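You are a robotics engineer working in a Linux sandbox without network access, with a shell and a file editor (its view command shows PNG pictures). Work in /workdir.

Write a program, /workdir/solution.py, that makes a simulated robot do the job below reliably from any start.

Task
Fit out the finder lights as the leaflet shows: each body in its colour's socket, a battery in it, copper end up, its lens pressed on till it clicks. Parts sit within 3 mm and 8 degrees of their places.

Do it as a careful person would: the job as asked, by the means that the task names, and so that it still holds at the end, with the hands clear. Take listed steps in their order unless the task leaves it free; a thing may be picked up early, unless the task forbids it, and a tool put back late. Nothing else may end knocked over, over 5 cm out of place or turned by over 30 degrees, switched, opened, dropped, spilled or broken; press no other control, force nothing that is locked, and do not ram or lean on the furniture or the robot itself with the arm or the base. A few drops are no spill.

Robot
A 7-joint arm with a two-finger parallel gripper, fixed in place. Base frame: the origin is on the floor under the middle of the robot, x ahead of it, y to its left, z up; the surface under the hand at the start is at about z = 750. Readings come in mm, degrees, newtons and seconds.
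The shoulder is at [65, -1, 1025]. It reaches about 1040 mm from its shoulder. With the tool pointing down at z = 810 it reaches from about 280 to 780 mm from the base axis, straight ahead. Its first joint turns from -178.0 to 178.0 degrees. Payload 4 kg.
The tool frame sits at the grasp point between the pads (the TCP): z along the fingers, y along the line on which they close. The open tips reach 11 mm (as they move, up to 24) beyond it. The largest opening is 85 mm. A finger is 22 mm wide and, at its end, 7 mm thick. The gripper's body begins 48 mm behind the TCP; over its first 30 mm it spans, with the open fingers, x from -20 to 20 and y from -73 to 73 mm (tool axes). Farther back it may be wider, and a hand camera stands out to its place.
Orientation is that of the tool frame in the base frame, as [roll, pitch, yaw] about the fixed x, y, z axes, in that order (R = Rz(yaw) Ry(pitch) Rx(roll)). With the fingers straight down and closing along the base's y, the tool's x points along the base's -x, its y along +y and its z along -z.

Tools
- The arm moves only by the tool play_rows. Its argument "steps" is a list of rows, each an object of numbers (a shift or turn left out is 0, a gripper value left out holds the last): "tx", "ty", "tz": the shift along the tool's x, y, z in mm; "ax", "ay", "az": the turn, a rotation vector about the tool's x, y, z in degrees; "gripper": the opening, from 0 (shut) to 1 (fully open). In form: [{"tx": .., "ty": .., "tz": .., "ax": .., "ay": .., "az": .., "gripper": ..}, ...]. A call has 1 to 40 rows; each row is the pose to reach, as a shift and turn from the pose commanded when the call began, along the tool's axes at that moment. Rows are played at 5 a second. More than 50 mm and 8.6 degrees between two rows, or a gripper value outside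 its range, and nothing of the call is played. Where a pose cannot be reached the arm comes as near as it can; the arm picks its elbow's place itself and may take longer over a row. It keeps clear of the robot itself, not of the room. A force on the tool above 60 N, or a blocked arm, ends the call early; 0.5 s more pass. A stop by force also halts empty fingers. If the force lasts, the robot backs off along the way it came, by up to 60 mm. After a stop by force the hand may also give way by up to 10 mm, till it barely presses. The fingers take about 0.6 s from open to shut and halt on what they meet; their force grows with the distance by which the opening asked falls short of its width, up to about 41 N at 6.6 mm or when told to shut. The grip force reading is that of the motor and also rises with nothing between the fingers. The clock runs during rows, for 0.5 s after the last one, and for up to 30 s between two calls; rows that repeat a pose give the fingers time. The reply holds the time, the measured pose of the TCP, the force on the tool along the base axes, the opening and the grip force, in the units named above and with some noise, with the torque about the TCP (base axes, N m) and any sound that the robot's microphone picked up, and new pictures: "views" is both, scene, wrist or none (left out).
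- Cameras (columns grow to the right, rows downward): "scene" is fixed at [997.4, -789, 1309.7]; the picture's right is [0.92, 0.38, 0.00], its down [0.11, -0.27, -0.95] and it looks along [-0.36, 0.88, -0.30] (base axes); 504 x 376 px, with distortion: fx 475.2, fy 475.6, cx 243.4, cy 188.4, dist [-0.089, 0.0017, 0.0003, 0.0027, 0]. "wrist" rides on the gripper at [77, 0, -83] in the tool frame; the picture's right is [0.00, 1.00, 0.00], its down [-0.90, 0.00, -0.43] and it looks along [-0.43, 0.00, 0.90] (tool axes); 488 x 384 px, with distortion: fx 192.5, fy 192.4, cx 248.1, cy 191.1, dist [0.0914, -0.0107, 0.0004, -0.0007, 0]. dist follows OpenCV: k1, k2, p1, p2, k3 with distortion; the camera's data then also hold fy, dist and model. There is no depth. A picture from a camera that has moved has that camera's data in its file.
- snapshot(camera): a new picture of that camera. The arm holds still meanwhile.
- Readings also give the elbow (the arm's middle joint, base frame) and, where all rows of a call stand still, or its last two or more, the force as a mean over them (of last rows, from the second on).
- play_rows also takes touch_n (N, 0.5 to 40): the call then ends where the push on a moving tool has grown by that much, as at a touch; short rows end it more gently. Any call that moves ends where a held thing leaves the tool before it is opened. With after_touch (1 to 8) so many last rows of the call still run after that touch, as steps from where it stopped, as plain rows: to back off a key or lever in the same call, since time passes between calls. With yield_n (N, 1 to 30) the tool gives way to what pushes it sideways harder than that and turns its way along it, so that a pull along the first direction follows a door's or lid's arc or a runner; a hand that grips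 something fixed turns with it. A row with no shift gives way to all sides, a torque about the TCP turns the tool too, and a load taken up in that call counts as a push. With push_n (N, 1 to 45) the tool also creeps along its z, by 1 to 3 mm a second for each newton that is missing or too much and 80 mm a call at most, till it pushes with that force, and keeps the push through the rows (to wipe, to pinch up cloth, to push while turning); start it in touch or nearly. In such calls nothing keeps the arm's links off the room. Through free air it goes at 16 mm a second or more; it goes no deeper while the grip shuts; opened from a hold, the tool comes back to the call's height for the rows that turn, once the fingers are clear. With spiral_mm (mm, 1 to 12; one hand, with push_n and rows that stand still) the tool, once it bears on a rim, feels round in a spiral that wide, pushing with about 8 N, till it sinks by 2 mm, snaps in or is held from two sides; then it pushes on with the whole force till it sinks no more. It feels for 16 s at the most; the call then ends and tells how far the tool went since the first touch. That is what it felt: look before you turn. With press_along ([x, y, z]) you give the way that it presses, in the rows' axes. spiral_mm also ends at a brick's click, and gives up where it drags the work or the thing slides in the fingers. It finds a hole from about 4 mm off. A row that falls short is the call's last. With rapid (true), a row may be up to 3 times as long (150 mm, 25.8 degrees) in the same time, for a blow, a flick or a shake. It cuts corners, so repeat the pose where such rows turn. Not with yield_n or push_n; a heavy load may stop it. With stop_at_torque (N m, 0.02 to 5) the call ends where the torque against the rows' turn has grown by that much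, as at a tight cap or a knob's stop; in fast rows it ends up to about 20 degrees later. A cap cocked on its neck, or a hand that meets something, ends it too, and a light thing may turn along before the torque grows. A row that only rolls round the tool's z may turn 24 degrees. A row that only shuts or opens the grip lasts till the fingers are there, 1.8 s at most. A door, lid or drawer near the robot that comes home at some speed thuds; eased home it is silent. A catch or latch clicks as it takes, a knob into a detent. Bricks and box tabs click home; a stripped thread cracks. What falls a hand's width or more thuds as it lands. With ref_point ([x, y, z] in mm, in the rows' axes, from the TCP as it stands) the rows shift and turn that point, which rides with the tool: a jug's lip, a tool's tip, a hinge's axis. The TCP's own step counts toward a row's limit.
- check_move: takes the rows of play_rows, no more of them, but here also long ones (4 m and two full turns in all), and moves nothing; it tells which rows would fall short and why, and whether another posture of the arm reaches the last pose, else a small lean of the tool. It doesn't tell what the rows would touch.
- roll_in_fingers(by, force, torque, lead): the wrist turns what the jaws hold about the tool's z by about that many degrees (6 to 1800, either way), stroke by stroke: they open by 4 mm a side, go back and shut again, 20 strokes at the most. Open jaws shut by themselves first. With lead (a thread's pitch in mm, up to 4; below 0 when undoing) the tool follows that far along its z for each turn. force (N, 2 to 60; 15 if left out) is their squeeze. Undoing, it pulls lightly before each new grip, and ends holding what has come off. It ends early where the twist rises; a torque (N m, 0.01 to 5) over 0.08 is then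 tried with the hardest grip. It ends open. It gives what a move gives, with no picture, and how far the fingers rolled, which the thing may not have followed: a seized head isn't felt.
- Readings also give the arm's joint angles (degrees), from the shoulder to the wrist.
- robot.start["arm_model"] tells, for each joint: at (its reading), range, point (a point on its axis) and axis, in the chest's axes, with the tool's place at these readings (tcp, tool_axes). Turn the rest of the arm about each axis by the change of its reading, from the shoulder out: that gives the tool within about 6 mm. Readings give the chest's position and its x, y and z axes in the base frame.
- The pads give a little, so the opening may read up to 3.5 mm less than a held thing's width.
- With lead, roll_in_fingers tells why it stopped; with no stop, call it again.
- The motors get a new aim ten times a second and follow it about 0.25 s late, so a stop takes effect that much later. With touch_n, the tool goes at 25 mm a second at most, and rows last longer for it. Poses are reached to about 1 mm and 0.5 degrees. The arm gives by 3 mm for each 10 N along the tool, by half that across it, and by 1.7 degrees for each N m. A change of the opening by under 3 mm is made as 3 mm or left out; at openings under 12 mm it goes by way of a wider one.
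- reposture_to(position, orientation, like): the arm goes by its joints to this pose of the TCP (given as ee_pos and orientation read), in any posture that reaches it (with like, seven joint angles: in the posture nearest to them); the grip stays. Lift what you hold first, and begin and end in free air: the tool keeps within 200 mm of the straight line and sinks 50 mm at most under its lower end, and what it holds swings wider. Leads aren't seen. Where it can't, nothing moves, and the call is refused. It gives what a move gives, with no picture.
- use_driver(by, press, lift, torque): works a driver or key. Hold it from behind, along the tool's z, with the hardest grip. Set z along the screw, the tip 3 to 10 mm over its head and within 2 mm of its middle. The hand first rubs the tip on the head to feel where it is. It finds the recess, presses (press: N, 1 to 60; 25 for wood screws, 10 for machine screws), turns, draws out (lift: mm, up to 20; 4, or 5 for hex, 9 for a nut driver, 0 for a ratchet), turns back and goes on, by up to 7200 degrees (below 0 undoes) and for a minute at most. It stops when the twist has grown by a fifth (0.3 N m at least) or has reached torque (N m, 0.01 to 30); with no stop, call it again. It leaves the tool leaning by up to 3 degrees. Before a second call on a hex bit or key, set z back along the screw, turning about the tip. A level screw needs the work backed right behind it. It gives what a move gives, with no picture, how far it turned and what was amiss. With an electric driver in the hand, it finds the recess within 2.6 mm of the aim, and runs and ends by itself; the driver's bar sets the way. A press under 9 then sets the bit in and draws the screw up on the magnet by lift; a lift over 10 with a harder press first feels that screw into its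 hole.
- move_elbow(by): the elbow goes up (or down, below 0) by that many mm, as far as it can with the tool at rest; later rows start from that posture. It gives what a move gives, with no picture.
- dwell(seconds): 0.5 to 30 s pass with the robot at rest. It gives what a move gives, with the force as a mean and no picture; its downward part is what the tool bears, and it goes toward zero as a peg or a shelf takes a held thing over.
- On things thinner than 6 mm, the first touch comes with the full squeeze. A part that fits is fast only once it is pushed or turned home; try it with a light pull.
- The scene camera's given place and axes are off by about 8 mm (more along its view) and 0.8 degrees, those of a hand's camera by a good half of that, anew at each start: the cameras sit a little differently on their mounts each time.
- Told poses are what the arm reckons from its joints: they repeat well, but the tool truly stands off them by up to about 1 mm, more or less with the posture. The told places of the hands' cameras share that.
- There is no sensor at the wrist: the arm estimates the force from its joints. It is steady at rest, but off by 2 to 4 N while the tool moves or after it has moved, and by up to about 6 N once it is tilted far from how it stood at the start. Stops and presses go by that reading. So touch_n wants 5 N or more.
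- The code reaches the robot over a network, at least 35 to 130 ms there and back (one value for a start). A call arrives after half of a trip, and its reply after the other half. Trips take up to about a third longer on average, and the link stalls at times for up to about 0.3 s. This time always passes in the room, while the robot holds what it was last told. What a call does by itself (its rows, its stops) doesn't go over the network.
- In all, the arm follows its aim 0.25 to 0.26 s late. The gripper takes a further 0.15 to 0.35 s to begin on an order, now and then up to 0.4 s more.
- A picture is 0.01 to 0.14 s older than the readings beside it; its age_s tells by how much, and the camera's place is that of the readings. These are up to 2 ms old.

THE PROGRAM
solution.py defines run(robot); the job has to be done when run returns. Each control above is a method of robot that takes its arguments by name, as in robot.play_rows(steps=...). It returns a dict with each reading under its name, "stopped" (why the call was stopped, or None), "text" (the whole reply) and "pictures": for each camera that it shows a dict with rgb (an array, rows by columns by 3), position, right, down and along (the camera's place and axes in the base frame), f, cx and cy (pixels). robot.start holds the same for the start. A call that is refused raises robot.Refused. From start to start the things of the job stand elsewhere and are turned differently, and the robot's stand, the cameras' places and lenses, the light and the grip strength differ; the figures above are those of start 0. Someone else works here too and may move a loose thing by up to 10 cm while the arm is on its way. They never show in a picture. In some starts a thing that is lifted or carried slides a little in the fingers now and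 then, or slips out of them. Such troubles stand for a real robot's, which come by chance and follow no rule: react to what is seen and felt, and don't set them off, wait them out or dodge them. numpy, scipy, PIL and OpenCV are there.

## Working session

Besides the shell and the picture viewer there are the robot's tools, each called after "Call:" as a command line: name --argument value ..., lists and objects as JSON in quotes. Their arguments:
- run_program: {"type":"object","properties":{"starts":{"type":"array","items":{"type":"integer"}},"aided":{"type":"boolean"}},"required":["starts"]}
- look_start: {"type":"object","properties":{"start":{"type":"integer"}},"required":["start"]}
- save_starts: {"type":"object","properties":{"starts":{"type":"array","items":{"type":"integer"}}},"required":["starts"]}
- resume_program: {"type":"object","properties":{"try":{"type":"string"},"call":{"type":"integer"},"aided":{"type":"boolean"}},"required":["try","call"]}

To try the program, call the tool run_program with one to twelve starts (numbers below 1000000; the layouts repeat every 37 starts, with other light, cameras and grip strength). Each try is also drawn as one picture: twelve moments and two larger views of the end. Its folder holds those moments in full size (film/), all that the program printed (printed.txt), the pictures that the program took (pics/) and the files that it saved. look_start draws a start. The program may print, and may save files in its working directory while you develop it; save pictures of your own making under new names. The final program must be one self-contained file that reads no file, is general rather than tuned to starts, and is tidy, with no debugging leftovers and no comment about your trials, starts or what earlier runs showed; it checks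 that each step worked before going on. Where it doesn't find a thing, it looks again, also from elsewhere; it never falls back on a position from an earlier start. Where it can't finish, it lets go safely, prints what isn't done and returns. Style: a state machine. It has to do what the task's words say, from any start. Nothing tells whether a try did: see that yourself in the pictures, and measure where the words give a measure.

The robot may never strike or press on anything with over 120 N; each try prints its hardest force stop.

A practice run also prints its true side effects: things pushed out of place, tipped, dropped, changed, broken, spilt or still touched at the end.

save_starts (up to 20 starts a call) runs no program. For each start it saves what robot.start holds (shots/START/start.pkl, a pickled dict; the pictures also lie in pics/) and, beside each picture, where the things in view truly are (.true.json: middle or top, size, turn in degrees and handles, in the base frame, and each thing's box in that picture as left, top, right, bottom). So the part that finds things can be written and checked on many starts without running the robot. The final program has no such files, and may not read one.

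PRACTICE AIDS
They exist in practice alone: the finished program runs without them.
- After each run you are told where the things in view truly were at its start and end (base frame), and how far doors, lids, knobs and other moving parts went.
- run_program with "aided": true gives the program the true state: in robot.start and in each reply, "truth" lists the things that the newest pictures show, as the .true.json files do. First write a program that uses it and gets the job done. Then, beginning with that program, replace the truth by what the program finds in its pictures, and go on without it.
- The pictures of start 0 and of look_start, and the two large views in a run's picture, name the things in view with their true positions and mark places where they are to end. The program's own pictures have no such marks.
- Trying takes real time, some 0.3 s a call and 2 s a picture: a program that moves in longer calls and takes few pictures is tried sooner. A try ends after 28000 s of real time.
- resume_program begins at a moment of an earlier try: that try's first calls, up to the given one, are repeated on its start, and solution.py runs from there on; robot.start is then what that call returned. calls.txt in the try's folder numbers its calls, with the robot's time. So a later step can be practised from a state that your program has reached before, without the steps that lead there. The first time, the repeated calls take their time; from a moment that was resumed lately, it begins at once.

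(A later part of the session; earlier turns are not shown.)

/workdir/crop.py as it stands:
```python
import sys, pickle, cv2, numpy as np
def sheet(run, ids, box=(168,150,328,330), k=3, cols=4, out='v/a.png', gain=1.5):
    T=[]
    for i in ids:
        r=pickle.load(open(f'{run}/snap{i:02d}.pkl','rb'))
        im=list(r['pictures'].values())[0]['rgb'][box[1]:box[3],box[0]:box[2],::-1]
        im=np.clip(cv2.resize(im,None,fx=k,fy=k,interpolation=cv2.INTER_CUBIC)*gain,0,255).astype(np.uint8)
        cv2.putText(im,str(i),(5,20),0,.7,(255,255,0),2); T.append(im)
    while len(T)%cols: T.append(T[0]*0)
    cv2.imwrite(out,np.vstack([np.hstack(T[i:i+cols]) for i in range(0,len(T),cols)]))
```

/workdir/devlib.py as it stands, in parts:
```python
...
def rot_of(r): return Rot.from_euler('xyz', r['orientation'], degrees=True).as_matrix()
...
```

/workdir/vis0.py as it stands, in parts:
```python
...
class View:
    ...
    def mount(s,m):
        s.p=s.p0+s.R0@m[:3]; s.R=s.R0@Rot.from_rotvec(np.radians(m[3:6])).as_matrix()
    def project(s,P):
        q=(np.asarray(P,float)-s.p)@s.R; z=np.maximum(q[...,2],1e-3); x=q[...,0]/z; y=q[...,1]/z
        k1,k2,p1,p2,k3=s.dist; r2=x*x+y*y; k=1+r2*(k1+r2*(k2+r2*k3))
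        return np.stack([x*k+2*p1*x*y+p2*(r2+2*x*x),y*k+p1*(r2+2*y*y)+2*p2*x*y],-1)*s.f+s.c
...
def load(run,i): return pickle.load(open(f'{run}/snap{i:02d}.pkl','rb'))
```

View /workdir/v/a.png

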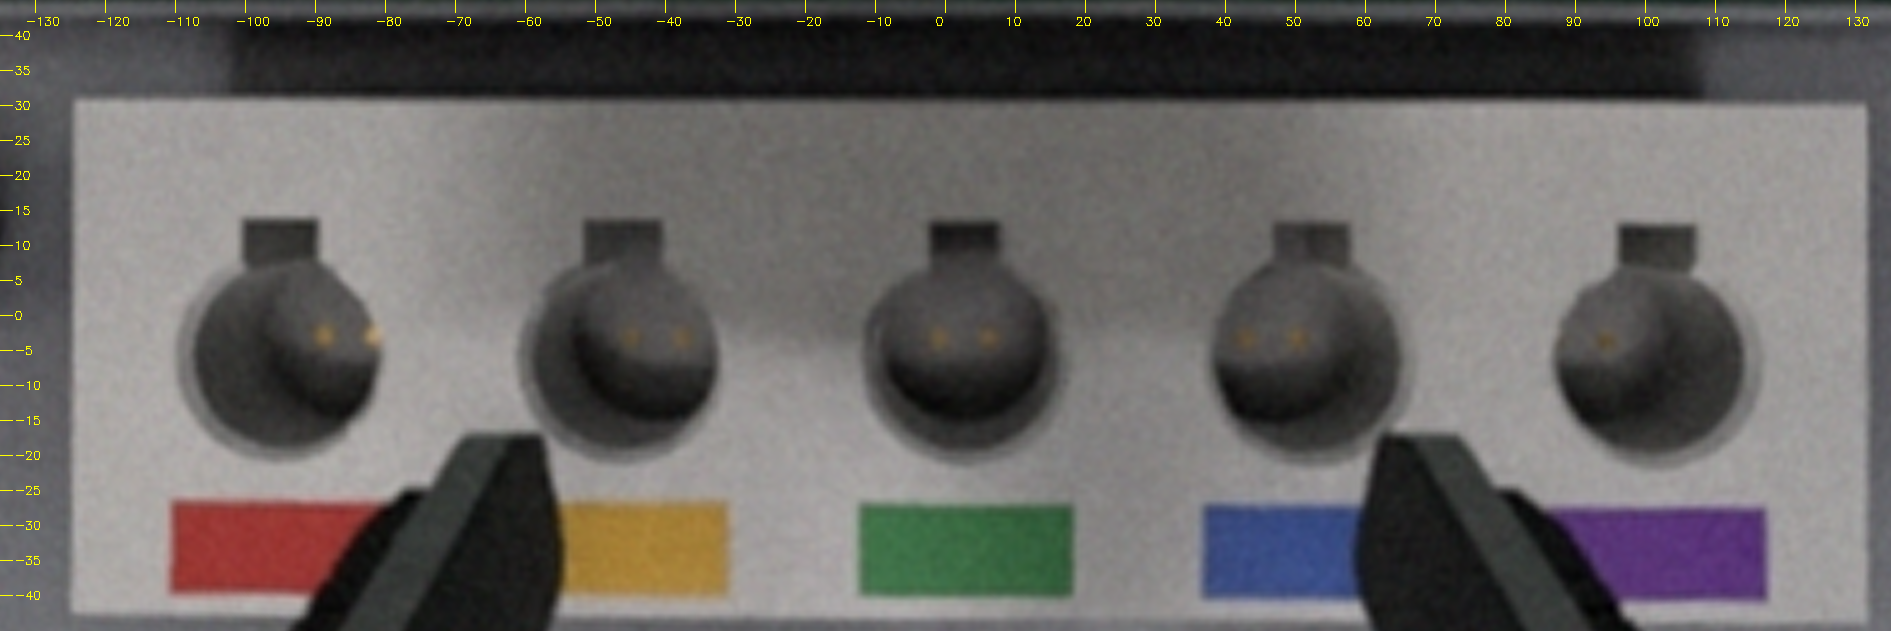

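```bash
cd /workdir; cat >> vis0.py <<'E'
def sample(img,uv):
    uv=np.asarray(uv,np.float32); sh=uv.shape[:-1]; uv=uv.reshape(-1,uv.shape[-2],2)
    return cv2.remap(img,uv[...,0],uv[...,1],cv2.INTER_LINEAR,borderMode=cv2.BORDER_REPLICATE).reshape(sh+img.shape[2:])
def find_edges(img,uv,n,reach):
    """strongest fall of img along n"""
    s=np.arange(-reach-2.5,reach+2.51,0.5); t=n[:,::-1]*[1,-1]
    prof=sum(sample(img,uv[:,None]+s[None,:,None]*n[:,None]+a*t[:,None]) for a in (-1,0,1))/3
    g=prof[:,:-2]-prof[:,2:]; s=s[1:-1]
    k=np.argmax(g[:,4:-4],1)+4; i=np.arange(len(uv))[:,None]; w=k[:,None]+np.arange(-4,5)
    peak=g[i[:,0],k]; W=np.maximum(g[i,w]-0.35*peak[:,None],0)+1e-9
    return (W*s[w]).sum(1)/W.sum(1), peak
def rect(cx,cy,w,h,step=3,m=1.5):
    P=[];N=[]
    for sg in (-1,1):
        for x in np.linspace(-w/2+m,w/2-m,max(2,int(w/step))): P.append([cx+x,cy+sg*h/2,0]);N.append([0,sg,0])
        for y in np.linspace(-h/2+m,h/2-m,max(2,int(h/step))): P.append([cx+sg*w/2,cy+y,0]);N.append([sg,0,0])
    return np.array(P),np.array(N,float)
def place(q,P):
    return P@Rot.from_euler('zxy',[q[3],q[4],q[5]],degrees=True).as_matrix().T+q[:3]
def normals(v,P,N):
    T=np.cross(N,[0,0,1]); uv=v.project(P); t=v.project(P+T*.1)-uv; n=t[:,::-1]*[1,-1]; n/=np.linalg.norm(n,axis=1)[:,None]
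    return uv,n*np.sign(((v.project(P+N*.1)-uv)*n).sum(1))[:,None]
E
cat > ba0.py <<'E'
from vis0 import *
import sys
def model(g):
    P=[];N=[];K=[]
    for i in range(5):
        p,n=rect(0,0,30,13); p=p*[g[1]/30,g[2]/13,1]+[(i-2)*g[0],g[3],0]; P.append(p);N.append(-n);K+= [0]*len(p)
    p,n=rect(0,0,250,72,6,4); P.append(p*[g[4]/250,g[5]/72,1]);N.append(n);K+=[1]*len(p)
    return np.vstack(P),np.vstack(N),np.array(K)
def run(runs,free_geo,free_tilt=False):
    V=[View(load(r,i)['pictures']['wrist']) for r,i in runs]
    x=np.r_[552,250,784,-90,0,0,np.zeros(6),48,30,13,-27,250,72.]
    free=[0,1,2,3]+([4,5] if free_tilt else [])+list(range(6,12))+(list(range(12,18)) if free_geo else [])
    for reach in (14,10,5,2,1.5):
        P,N,K=model(x[12:]); obs=[]
        for v in V:
            v.mount(x[6:12]); W=place(x[:6],P); NW=place(np.r_[0,0,0,x[3:6]],N); uv,n=normals(v,W,NW)
            d,pk=find_edges(v.rgb.min(2),uv,n,reach)
            ok=(pk>10)&(uv[:,0]>8)&(uv[:,0]<480)&(uv[:,1]>8)&(uv[:,1]<(235))
            obs.append((ok,(uv+d[:,None]*n)[ok],n[ok]))
        def res(y,sep=False):
            z=x.copy(); z[free]=y; P=model(z[12:])[0]; W=place(z[:6],P); o=[]
            for v,(ok,m,n) in zip(V,obs):
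                v.mount(z[6:12]); o.append(((v.project(W[ok])-m)*n).sum(1))
            return o if sep else np.concatenate(o+[(z[12:]-[48,30,13,-27,250,72])*(100 if reach>4 else 0)])
        x[free]=least_squares(res,x[free],loss='cauchy',f_scale=max(.3,reach/5),x_scale='jac').x
    print(x[:6].round(2),x[6:12].round(2),x[12:].round(2)); print('  ',[(len(r),round(float(np.median(abs(r))*1.48),2)) for r in res(x[free],True)])
    return x
if __name__=='__main__':
    r='runs/006_start5'
    run([(r,i) for i in range(8)],True); run([(r,i) for i in range(8)],False);run([(r,i) for i in range(8)],False,True); run([(r,i) for i in (0,2,3,6)],False); run([(r,i) for i in (1,2,5,7)],False); run([(r,i) for i in (0,1,3,6)],False)
    r='runs/004_start5'
    run([(r,i) for i in range(4)],False)
E
python3 ba0.py
```

```text
[552.97 248.85 783.75 -90.42   0.     0.  ] [-0.6  -6.28  4.06  0.1  -0.35  0.16] [ 48.02  29.77  12.74 -26.49 249.7   72.17]
   [(246, 0.15), (55, 0.12), (55, 0.19), (142, 0.18), (167, 0.11), (100, 0.15), (144, 0.13), (166, 0.13)]
[553.23 248.83 783.57 -90.36   0.     0.  ] [-0.66 -6.7   3.97 -0.   -0.33  0.12] [ 48.  30.  13. -27. 250.  72.]
   [(246, 0.27), (55, 0.18), (55, 0.25), (142, 0.38), (167, 0.47), (100, 0.22), (144, 0.36), (166, 0.44)]
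[ 5.5322e+02  2.4890e+02  7.8350e+02 -9.0240e+01 -1.9000e-01 -2.9000e-01] [-1.21 -6.51  4.04  0.06 -0.16  0.08] [ 48.  30.  13. -27. 250.  72.]
   [(246, 0.24), (55, 0.16), (55, 0.13), (142, 0.3), (167, 0.49), (100, 0.15), (144, 0.28), (166, 0.55)]
[553.17 248.88 783.17 -90.43   0.     0.  ] [-0.98 -6.09  4.28  0.21 -0.26  0.19] [ 48.  30.  13. -27. 250.  72.]
   [(246, 0.27), (55, 0.26), (142, 0.22), (144, 0.22)]
[553.11 248.72 783.79 -90.2    0.     0.  ] [-0.27 -6.52  3.75  0.01 -0.41 -0.04] [ 48.  30.  13. -27. 250.  72.]
   [(55, 0.1), (55, 0.22), (99, 0.12), (166, 0.28)]
[553.12 249.69 802.84 -94.92   0.     0.  ] [ 5.760e+00  1.870e+00 -1.343e+01  1.000e-02 -2.300e+00  4.220e+00] [ 48.  30.  13. -27. 250.  72.]
   [(246, 0.29), (55, 0.12), (142, 0.27), (144, 0.34)]
[552.47 134.18 782.97 -89.93   0.     0.  ] [-1.1676e+02 -7.2600e+00  4.5800e+00  1.2000e-01  5.0000e-02 -1.5000e-01] [ 48.  30.  13. -27. 250.  72.]
   [(246, 0.33), (246, 0.3), (191, 0.37), (203, 0.33)]
```

```bash
cd /workdir; cat > geo0.py <<'E'
from vis0 import *
from devlib import rot_of
M=np.array([-0.6,-6.28,4.06,0.1,-0.35,0.16]); r='runs/006_start5'
def circ(r,z,n=60): a=np.linspace(0,2*np.pi,n); return np.c_[r*np.cos(a),r*np.sin(a),np.full(n,z)]
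def box(x0,x1,y0,y1,z0,z1):
    return [np.array([[x0,y0,z],[x1,y0,z],[x1,y1,z],[x0,y1,z],[x0,y0,z]]) for z in (z0,z1)]+[np.array([[x,y,z0],[x,y,z1]]) for x in (x0,x1) for y in (y0,y1)]
def show(i,lines,c,half=42,k=7,gain=2):
    d=load(r,i); v=View(d['pictures']['wrist'],M); c=np.round(v.project(c)).astype(int)-half
    im=np.clip(cv2.resize(v.rgb[c[1]:c[1]+2*half,c[0]:c[0]+2*half,::-1],None,fx=k,fy=k,interpolation=cv2.INTER_CUBIC)*gain,0,255).astype(np.uint8)
    for L in lines:
        cv2.polylines(im,[(((v.project(L)-c+.5)*k-.5)*16).astype(np.int32)],False,(255,255,0),1,cv2.LINE_AA,4)
    return im
def body(p,yaw):
    R=Rot.from_euler('z',yaw,degrees=True).as_matrix()
    return [L@R.T+p for L in [circ(12.5,0),circ(12.5,34),circ(10.5,41),circ(8,41)]+box(12,17.5,-4,4,1,26)]
def fingers(i,tip):
    d=load(r,i); g=d['finger_gap']/2; R=rot_of(d)
    return [L@R.T+d['ee_pos'] for L in box(-11,11,g,g+7,tip-37,tip)+box(-11,11,-g,-g-7,tip-37,tip)], np.array(d['ee_pos'])
p=np.array([500.6,456.8,753.8])
T=[show(i,body(p,35),p+[0,0,25]) for i in (13,15,16)]
p=np.array([438.7,337,755.8]); T.append(show(25,[L+p for L in (circ(7,41.5),circ(7,29),circ(2.7,43),circ(7,0))],p+[0,0,30]))
p=np.array([438.3,71,753.8]); T.append(show(34,[L+p for L in (circ(13,0),circ(13,16),circ(11,22),circ(6,25.5))],p+[0,0,13]))
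T.append(show(9,*fingers(9,23.3),half=49,k=6))
cv2.imwrite('v/a.png',np.vstack([np.hstack(T[:3]),np.hstack(T[3:])]))
E
python3 geo0.py
```

```text
(no output)
```

View /workdir/v/a.png

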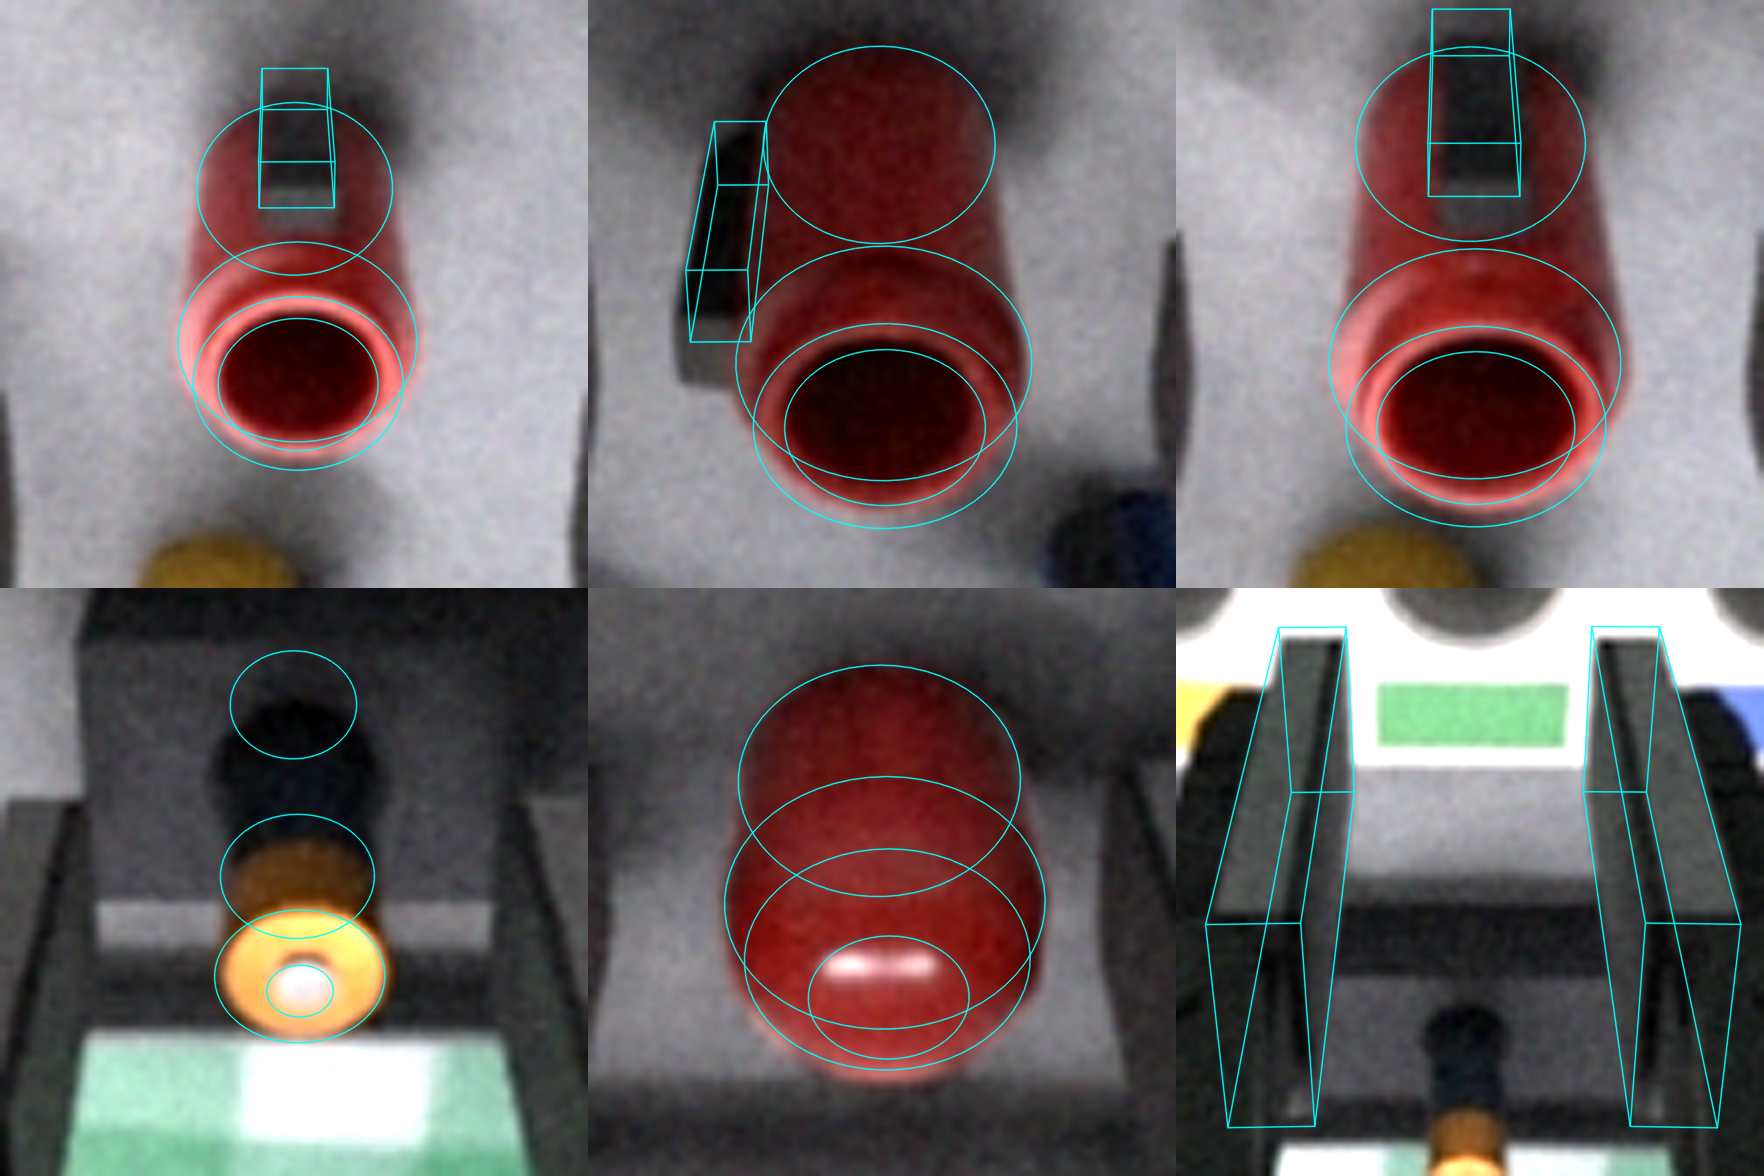

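```bash
cd /workdir; cat > geo1.py <<'E'
from vis0 import *
from devlib import rot_of
M=np.array([-0.6,-6.28,4.06,0.1,-0.35,0.16]); r='runs/006_start5'
TINT={'red':[1,-.5,-.5],'yellow':[.5,.5,-1],'green':[-.6,1,-.4],'blue':[-.8,-.2,1],'purple':[.4,-1,.6],'copper':[1,-.2,-.8]}
def circ(r,z,n=48): a=np.arange(n)*2*np.pi/n; return np.c_[r*np.cos(a),r*np.sin(a),np.full(n,z)]
def rings(*rz): return np.vstack([circ(*a) for a in rz])
def box(x,y,z): return np.array([[a,b,c] for a in x for b in y for c in z],float)
def hull(uv): return cv2.convexHull(uv.astype(np.float32),returnPoints=False).ravel()
def inside(poly,uv,m):
    e=np.roll(poly,-1,0)-poly; n=e[:,::-1]*[1,-1]; n/=np.linalg.norm(n,axis=1)[:,None]+1e-9
    return (((uv[:,None]-poly)*n).sum(2)<m).all(1)
def contour(v,W):
    uv=v.project(W); h=hull(uv); poly=uv[h]; e=np.roll(poly,-1,0)-poly; L=np.linalg.norm(e,axis=1); c=np.r_[0,np.cumsum(L)]
    s=np.arange(.5,c[-1],1.5); k=np.searchsorted(c,s)-1; t=(s-c[k])/L[k]
    return h[k],np.roll(h,-1)[k],t[:,None],(e/L[:,None])[k][:,::-1]*[1,-1],poly
def solve(ids,mk,x0,free,name):
    D=[load(r,i) for i in ids]; V=[View(d['pictures']['wrist'],M) for d in D]; x=np.array(x0,float)
    for reach in (4,2,1.5,1.5):
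        obs=[]
        for vi,v in enumerate(V):
            S=mk(x); C=[contour(v,s[0]) for s in S]
            for j,(W,feat,blk) in enumerate(S):
                a,b,t,n,poly=C[j]; uv=v.project(W[a]*(1-t)+W[b]*t); ok=np.ones(len(uv),bool)
                if feat is None: continue
                for k in blk: ok&=~inside(C[k][4],uv,1.5)
                d,pk=find_edges(feat(v.rgb).astype(np.float32),uv,n,reach); ok&=pk>3
                obs.append((v,j,a[ok],b[ok],t[ok],n[ok],(uv+d[:,None]*n)[ok]))
        def res(y,sep=False):
            z=x.copy(); z[free]=y; S=mk(z)
            o=[((v.project(S[j][0][a]*(1-t)+S[j][0][b]*t)-m)*n).sum(1) for v,j,a,b,t,n,m in obs]
            return o if sep else np.concatenate(o+[(y-np.array(x0)[free])*.1])
        x[free]=least_squares(res,x[free],loss='cauchy',f_scale=.4).x
    print(name,x.round(2).tolist(),[round(float(np.median(abs(q))*1.48),2) for q in res(x[free],True) if len(q)])
def body(col):
    def mk(x):
        R=Rot.from_euler('z',x[3],degrees=True).as_matrix(); f=lambda im: im@TINT[col]
        return [(rings((x[4],0),(x[4],x[5]))@R.T+x[:3],f,[1,2]),(rings((x[6],x[5]),(x[6],x[7]))@R.T+x[:3],f,[0,2]),
          (box((12,x[9]),(-x[10],x[10]),(x[11],x[12]))@R.T+x[:3],lambda im:-(im.max(2)+im@TINT[col]),[]),(circ(x[8],x[7])@R.T+x[:3],lambda im:-im.max(2),[])]
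    return mk
solve([12,13,14,15,16],body('red'),[500.6,456.8,753.8,35,12.5,34,10.3,40,8,17.5,4,6,31],list(range(13)),'red')
solve([12,13,14,15,16],body('red'),[500.6,456.8,753.8,35,12.5,34,10.3,40,8,17.5,4,6,31],[0,1]+list(range(3,13)),'red')
solve([12,13,24],body('yellow'),[438.6,427,753.8,-50,12.5,34,10.3,40,8,17.5,4,6,31],[0,1]+list(range(3,13)),'yel')
def bat(x): return [(rings((x[3],x[4]),(x[3],x[5]))+x[:3],lambda im: im@TINT['copper'],[])]
solve([24,25],bat,[438.7,337,755.8,7,31,41.5],[0,1,3,4,5],'bat')
solve([24,25,0,1,5],bat,[438.7,293,755.8,7,31,41.5],[0,1,3,4,5],'bat')
def lens(col):
    def mk(x):
        a=np.linspace(0,np.pi/2,8)
        return [(rings((x[3],0),*[(x[3]-x[5]+x[5]*np.cos(t),x[4]-x[6]+x[6]*np.sin(t)) for t in a])+x[:3],lambda im: im@TINT[col],[])]
    return mk
solve([32,33,34],lens('red'),[438.3,71,753.8,13,26,11,10],[0,1,3,4,5,6],'lens')
solve([32,33,34,36],lens('green'),[438.3,11,753.8,13,26,11,10],[0,1,3,4,5,6],'lens')
solve([32,33,34,36],lens('blue'),[500.3,41,753.8,13,26,11,10],[0,1,3,4,5,6],'lens')
E
python3 geo1.py; python3 - <<'E'
from vis0 import *
from devlib import rot_of
import matplotlib
E
```

```text
red [501.24, 456.82, 754.04, 33.36, 12.15, 35.47, 10.31, 39.6, 7.76, 17.13, 4.02, 6.93, 33.4] [0.2, 0.56, 0.28, 0.49, 0.2, 0.75, 0.37, 0.38, 0.2, 0.91, 0.13, 0.39, 0.22, 0.8, 0.42, 0.59, 0.44, 0.37, 0.44]
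red [501.23, 456.82, 753.8, 33.28, 12.12, 35.84, 10.28, 39.84, 7.76, 17.12, 4.01, 7.04, 33.69] [0.2, 0.57, 0.28, 0.51, 0.28, 0.77, 0.37, 0.35, 0.94, 0.14, 0.37, 0.26, 0.81, 0.4, 0.6, 0.44, 0.33, 0.4]
yel [439.14, 427.31, 753.8, -49.51, 12.23, 35.16, 10.38, 40.26, 7.33, 16.86, 4.14, 5.65, 33.08] [0.91, 0.19, 0.26, 0.21, 0.83, 0.26, 0.21, 0.4, 0.28, 1.39, 0.31, 1.43]
bat [437.62, 336.6, 755.8, 6.58, 30.96, 40.12] [0.51, 0.13]
bat [439.97, 293.37, 755.8, 6.24, 34.15, 43.26] [0.75, 0.31, 0.55, 0.34, 0.48]
lens [438.62, 71.06, 753.8, 12.55, 28.57, 13.97, 10.6] [0.33, 0.19, 0.2]
lens [438.06, 10.96, 753.8, 12.61, 27.32, 10.87, 9.82] [0.32, 0.33, 0.37, 0.28]
lens [500.44, 40.82, 753.8, 12.63, 28.31, 10.03, 10.47] [0.5, 0.37, 0.35, 0.42]Traceback (most recent call last):
  File "<stdin>", line 3, in <module>
ModuleNotFoundError: No module named 'matplotlib'
```

```bash
cd /workdir; python3 -c "
from crop import *
sheet('runs/006_start5',[5,8,9,11],box=(0,100,488,384),k=2,cols=2,gain=2.5)"
```

```text
(no output)
```

View /workdir/v/a.png

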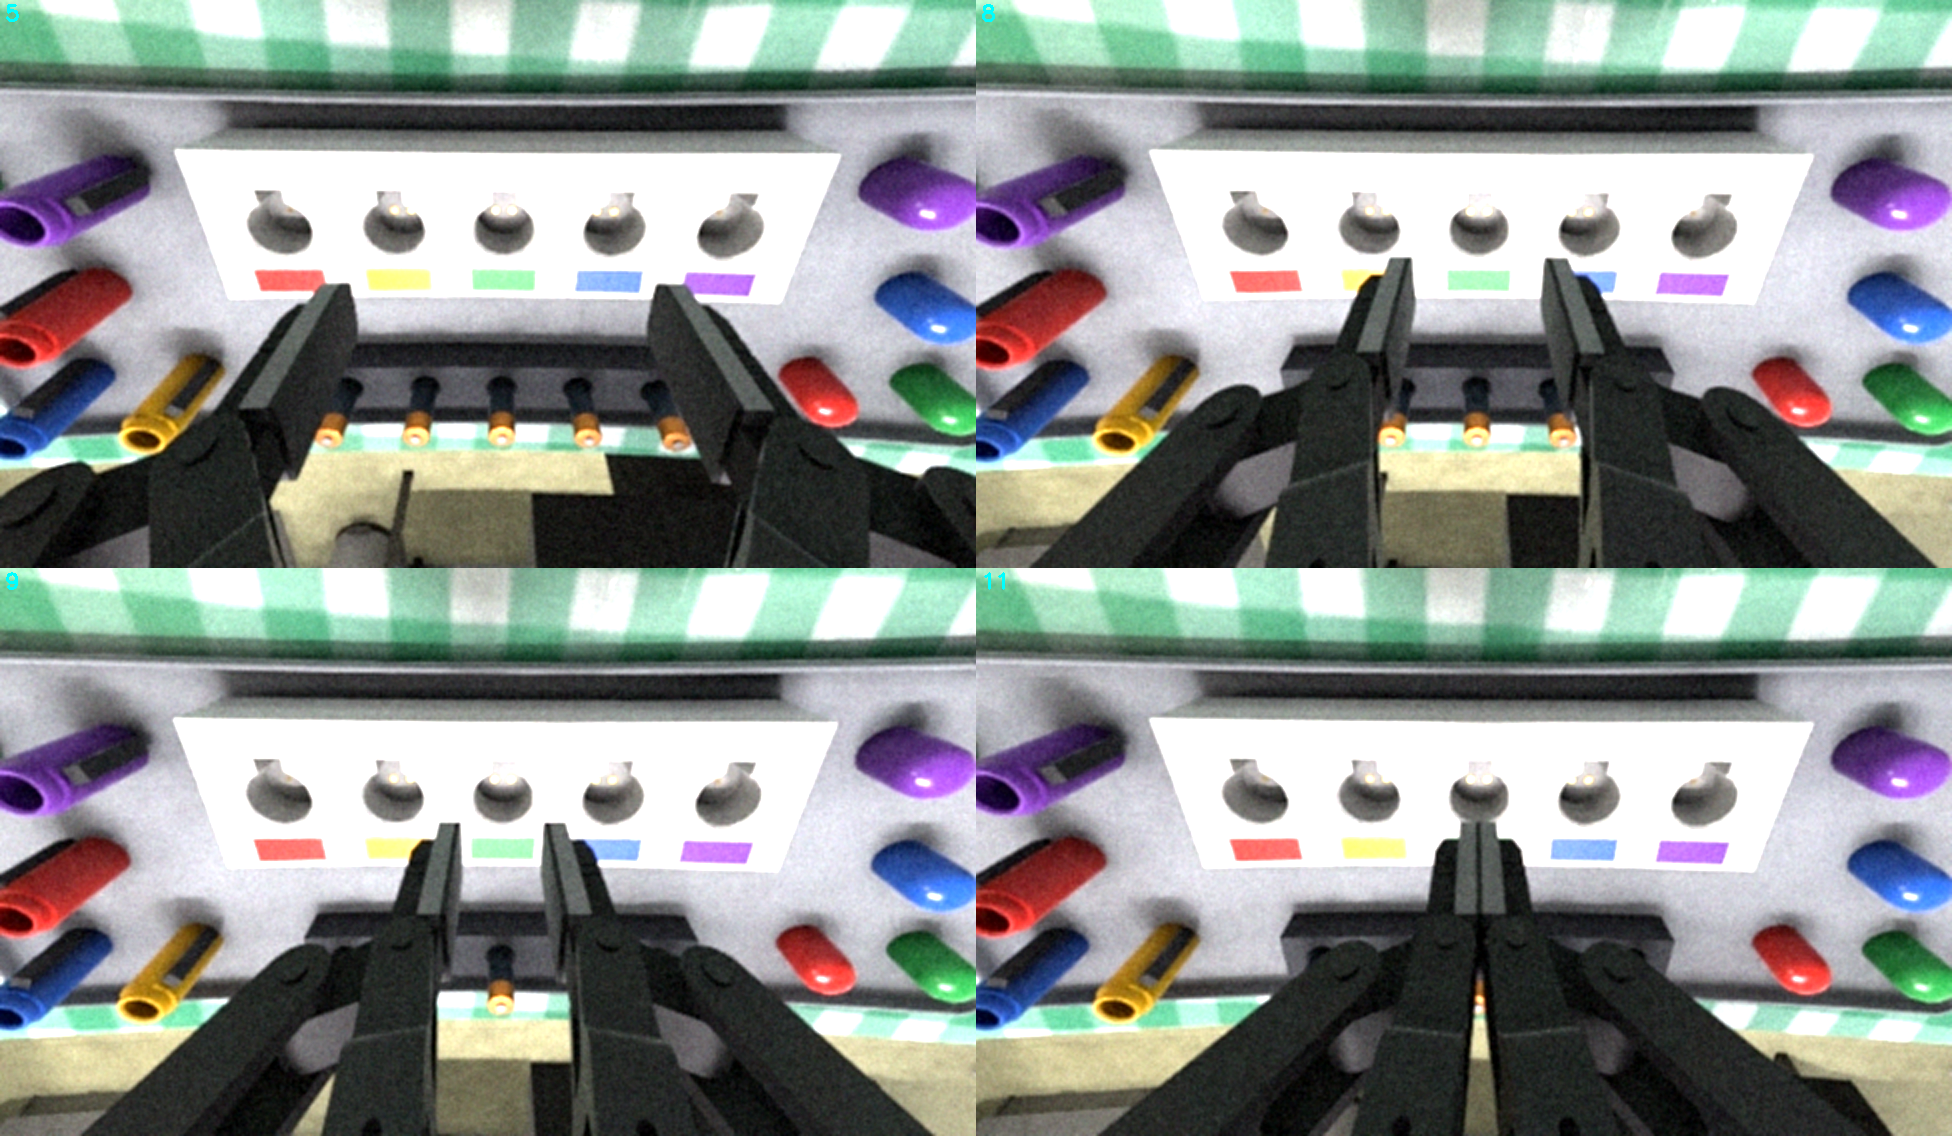

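```bash
cd /workdir; tail -12 runs/006_start5/calls.txt; python3 - <<'E'
from vis0 import *
for i in (37,38,39,40,41):
    d=load('runs/006_start5',i); print(i,d['ee_pos'],d['orientation'],d['pictures']['wrist']['position'],d['wrist_force'],d['torque'],[ (t['name'],t['centre'],t.get('tilt')) for t in d['truth'] if abs(t['centre'][1]-340)<15 and t['centre'][0]>500])
print(d.keys())
E
ls runs/006_start5/film
```

```text
91 83.9 s play_rows
92 84.0 s snapshot
93 86.3 s play_rows
94 86.4 s snapshot
95 88.3 s play_rows
96 88.4 s snapshot
97 91.1 s play_rows
98 91.2 s snapshot
99 93.3 s play_rows
100 93.4 s snapshot
101 94.4 s play_rows
102 94.4 s snapshot
37 [559.3, 338.8, 858.9] [179.9, 0.0, 0.1] [637.2 338.9 942. ] [-1.5, -0.1, -0.2] [0.02, -0.26, -0.11] [('red light body', [555.0, 346.0, 786.0], 0), ('battery', [569.0, 334.0, 806.0], 0), ('red lens', [563.0, 340.0, 848.0], 1)]
38 [561.0, 339.7, 851.1] [180.0, -0.5, 0.0] [638.2 339.5 934.4] [0.5, -0.9, 2.9] [0.04, 0.02, -0.02] [('red light body', [555.0, 346.0, 786.0], 0), ('battery', [570.0, 334.0, 806.0], 2), ('red lens', [565.0, 340.0, 839.0], 1)]
39 [564.9, 338.8, 829.3] [-179.1, -0.7, -0.1] [641.7 337.4 913.1] [-2.1, -4.5, 29.8] [-0.12, 0.13, -0.05] [('red light body', [556.0, 346.0, 786.0], 3), ('battery', [570.0, 337.0, 806.0], 6), ('red lens', [565.0, 340.0, 824.0], 29)]
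40 [565.1, 338.8, 829.8] [-179.1, -0.7, -0.1] [642.1 337.5 913.6] [-0.8, 0.8, -0.9] [-0.23, -0.17, -0.15] [('red light body', [555.0, 347.0, 786.0], 0), ('battery', [572.0, 335.0, 806.0], 0), ('red lens', [573.0, 337.0, 820.0], 5)]
41 [557.1, 339.0, 849.5] [-179.9, 0.0, -0.1] [635.2 338.8 932.2] [1.6, 1.7, -1.7] [-0.11, 0.33, -0.05] [('red light body', [555.0, 347.0, 786.0], 0), ('battery', [572.0, 335.0, 806.0], 0), ('red lens', [574.0, 337.0, 820.0], 5)]
dict_keys(['stopped', 'text', 'clock', 'ee_pos', 'orientation', 'wrist_force', 'torque', 'finger_gap', 'finger_force', 'joint angles', 'elbow', "joints allow a turn about the tool's z of", 'chest position', 'chest axes', 'truth', 'pictures', 'taken'])
00_0s.png
01_6s.png
02_18s.png
03_27s.png
04_38s.png
05_45s.png
06_56s.png
07_61s.png
08_72s.png
09_79s.png
10_91s.png
11_94s.png
```

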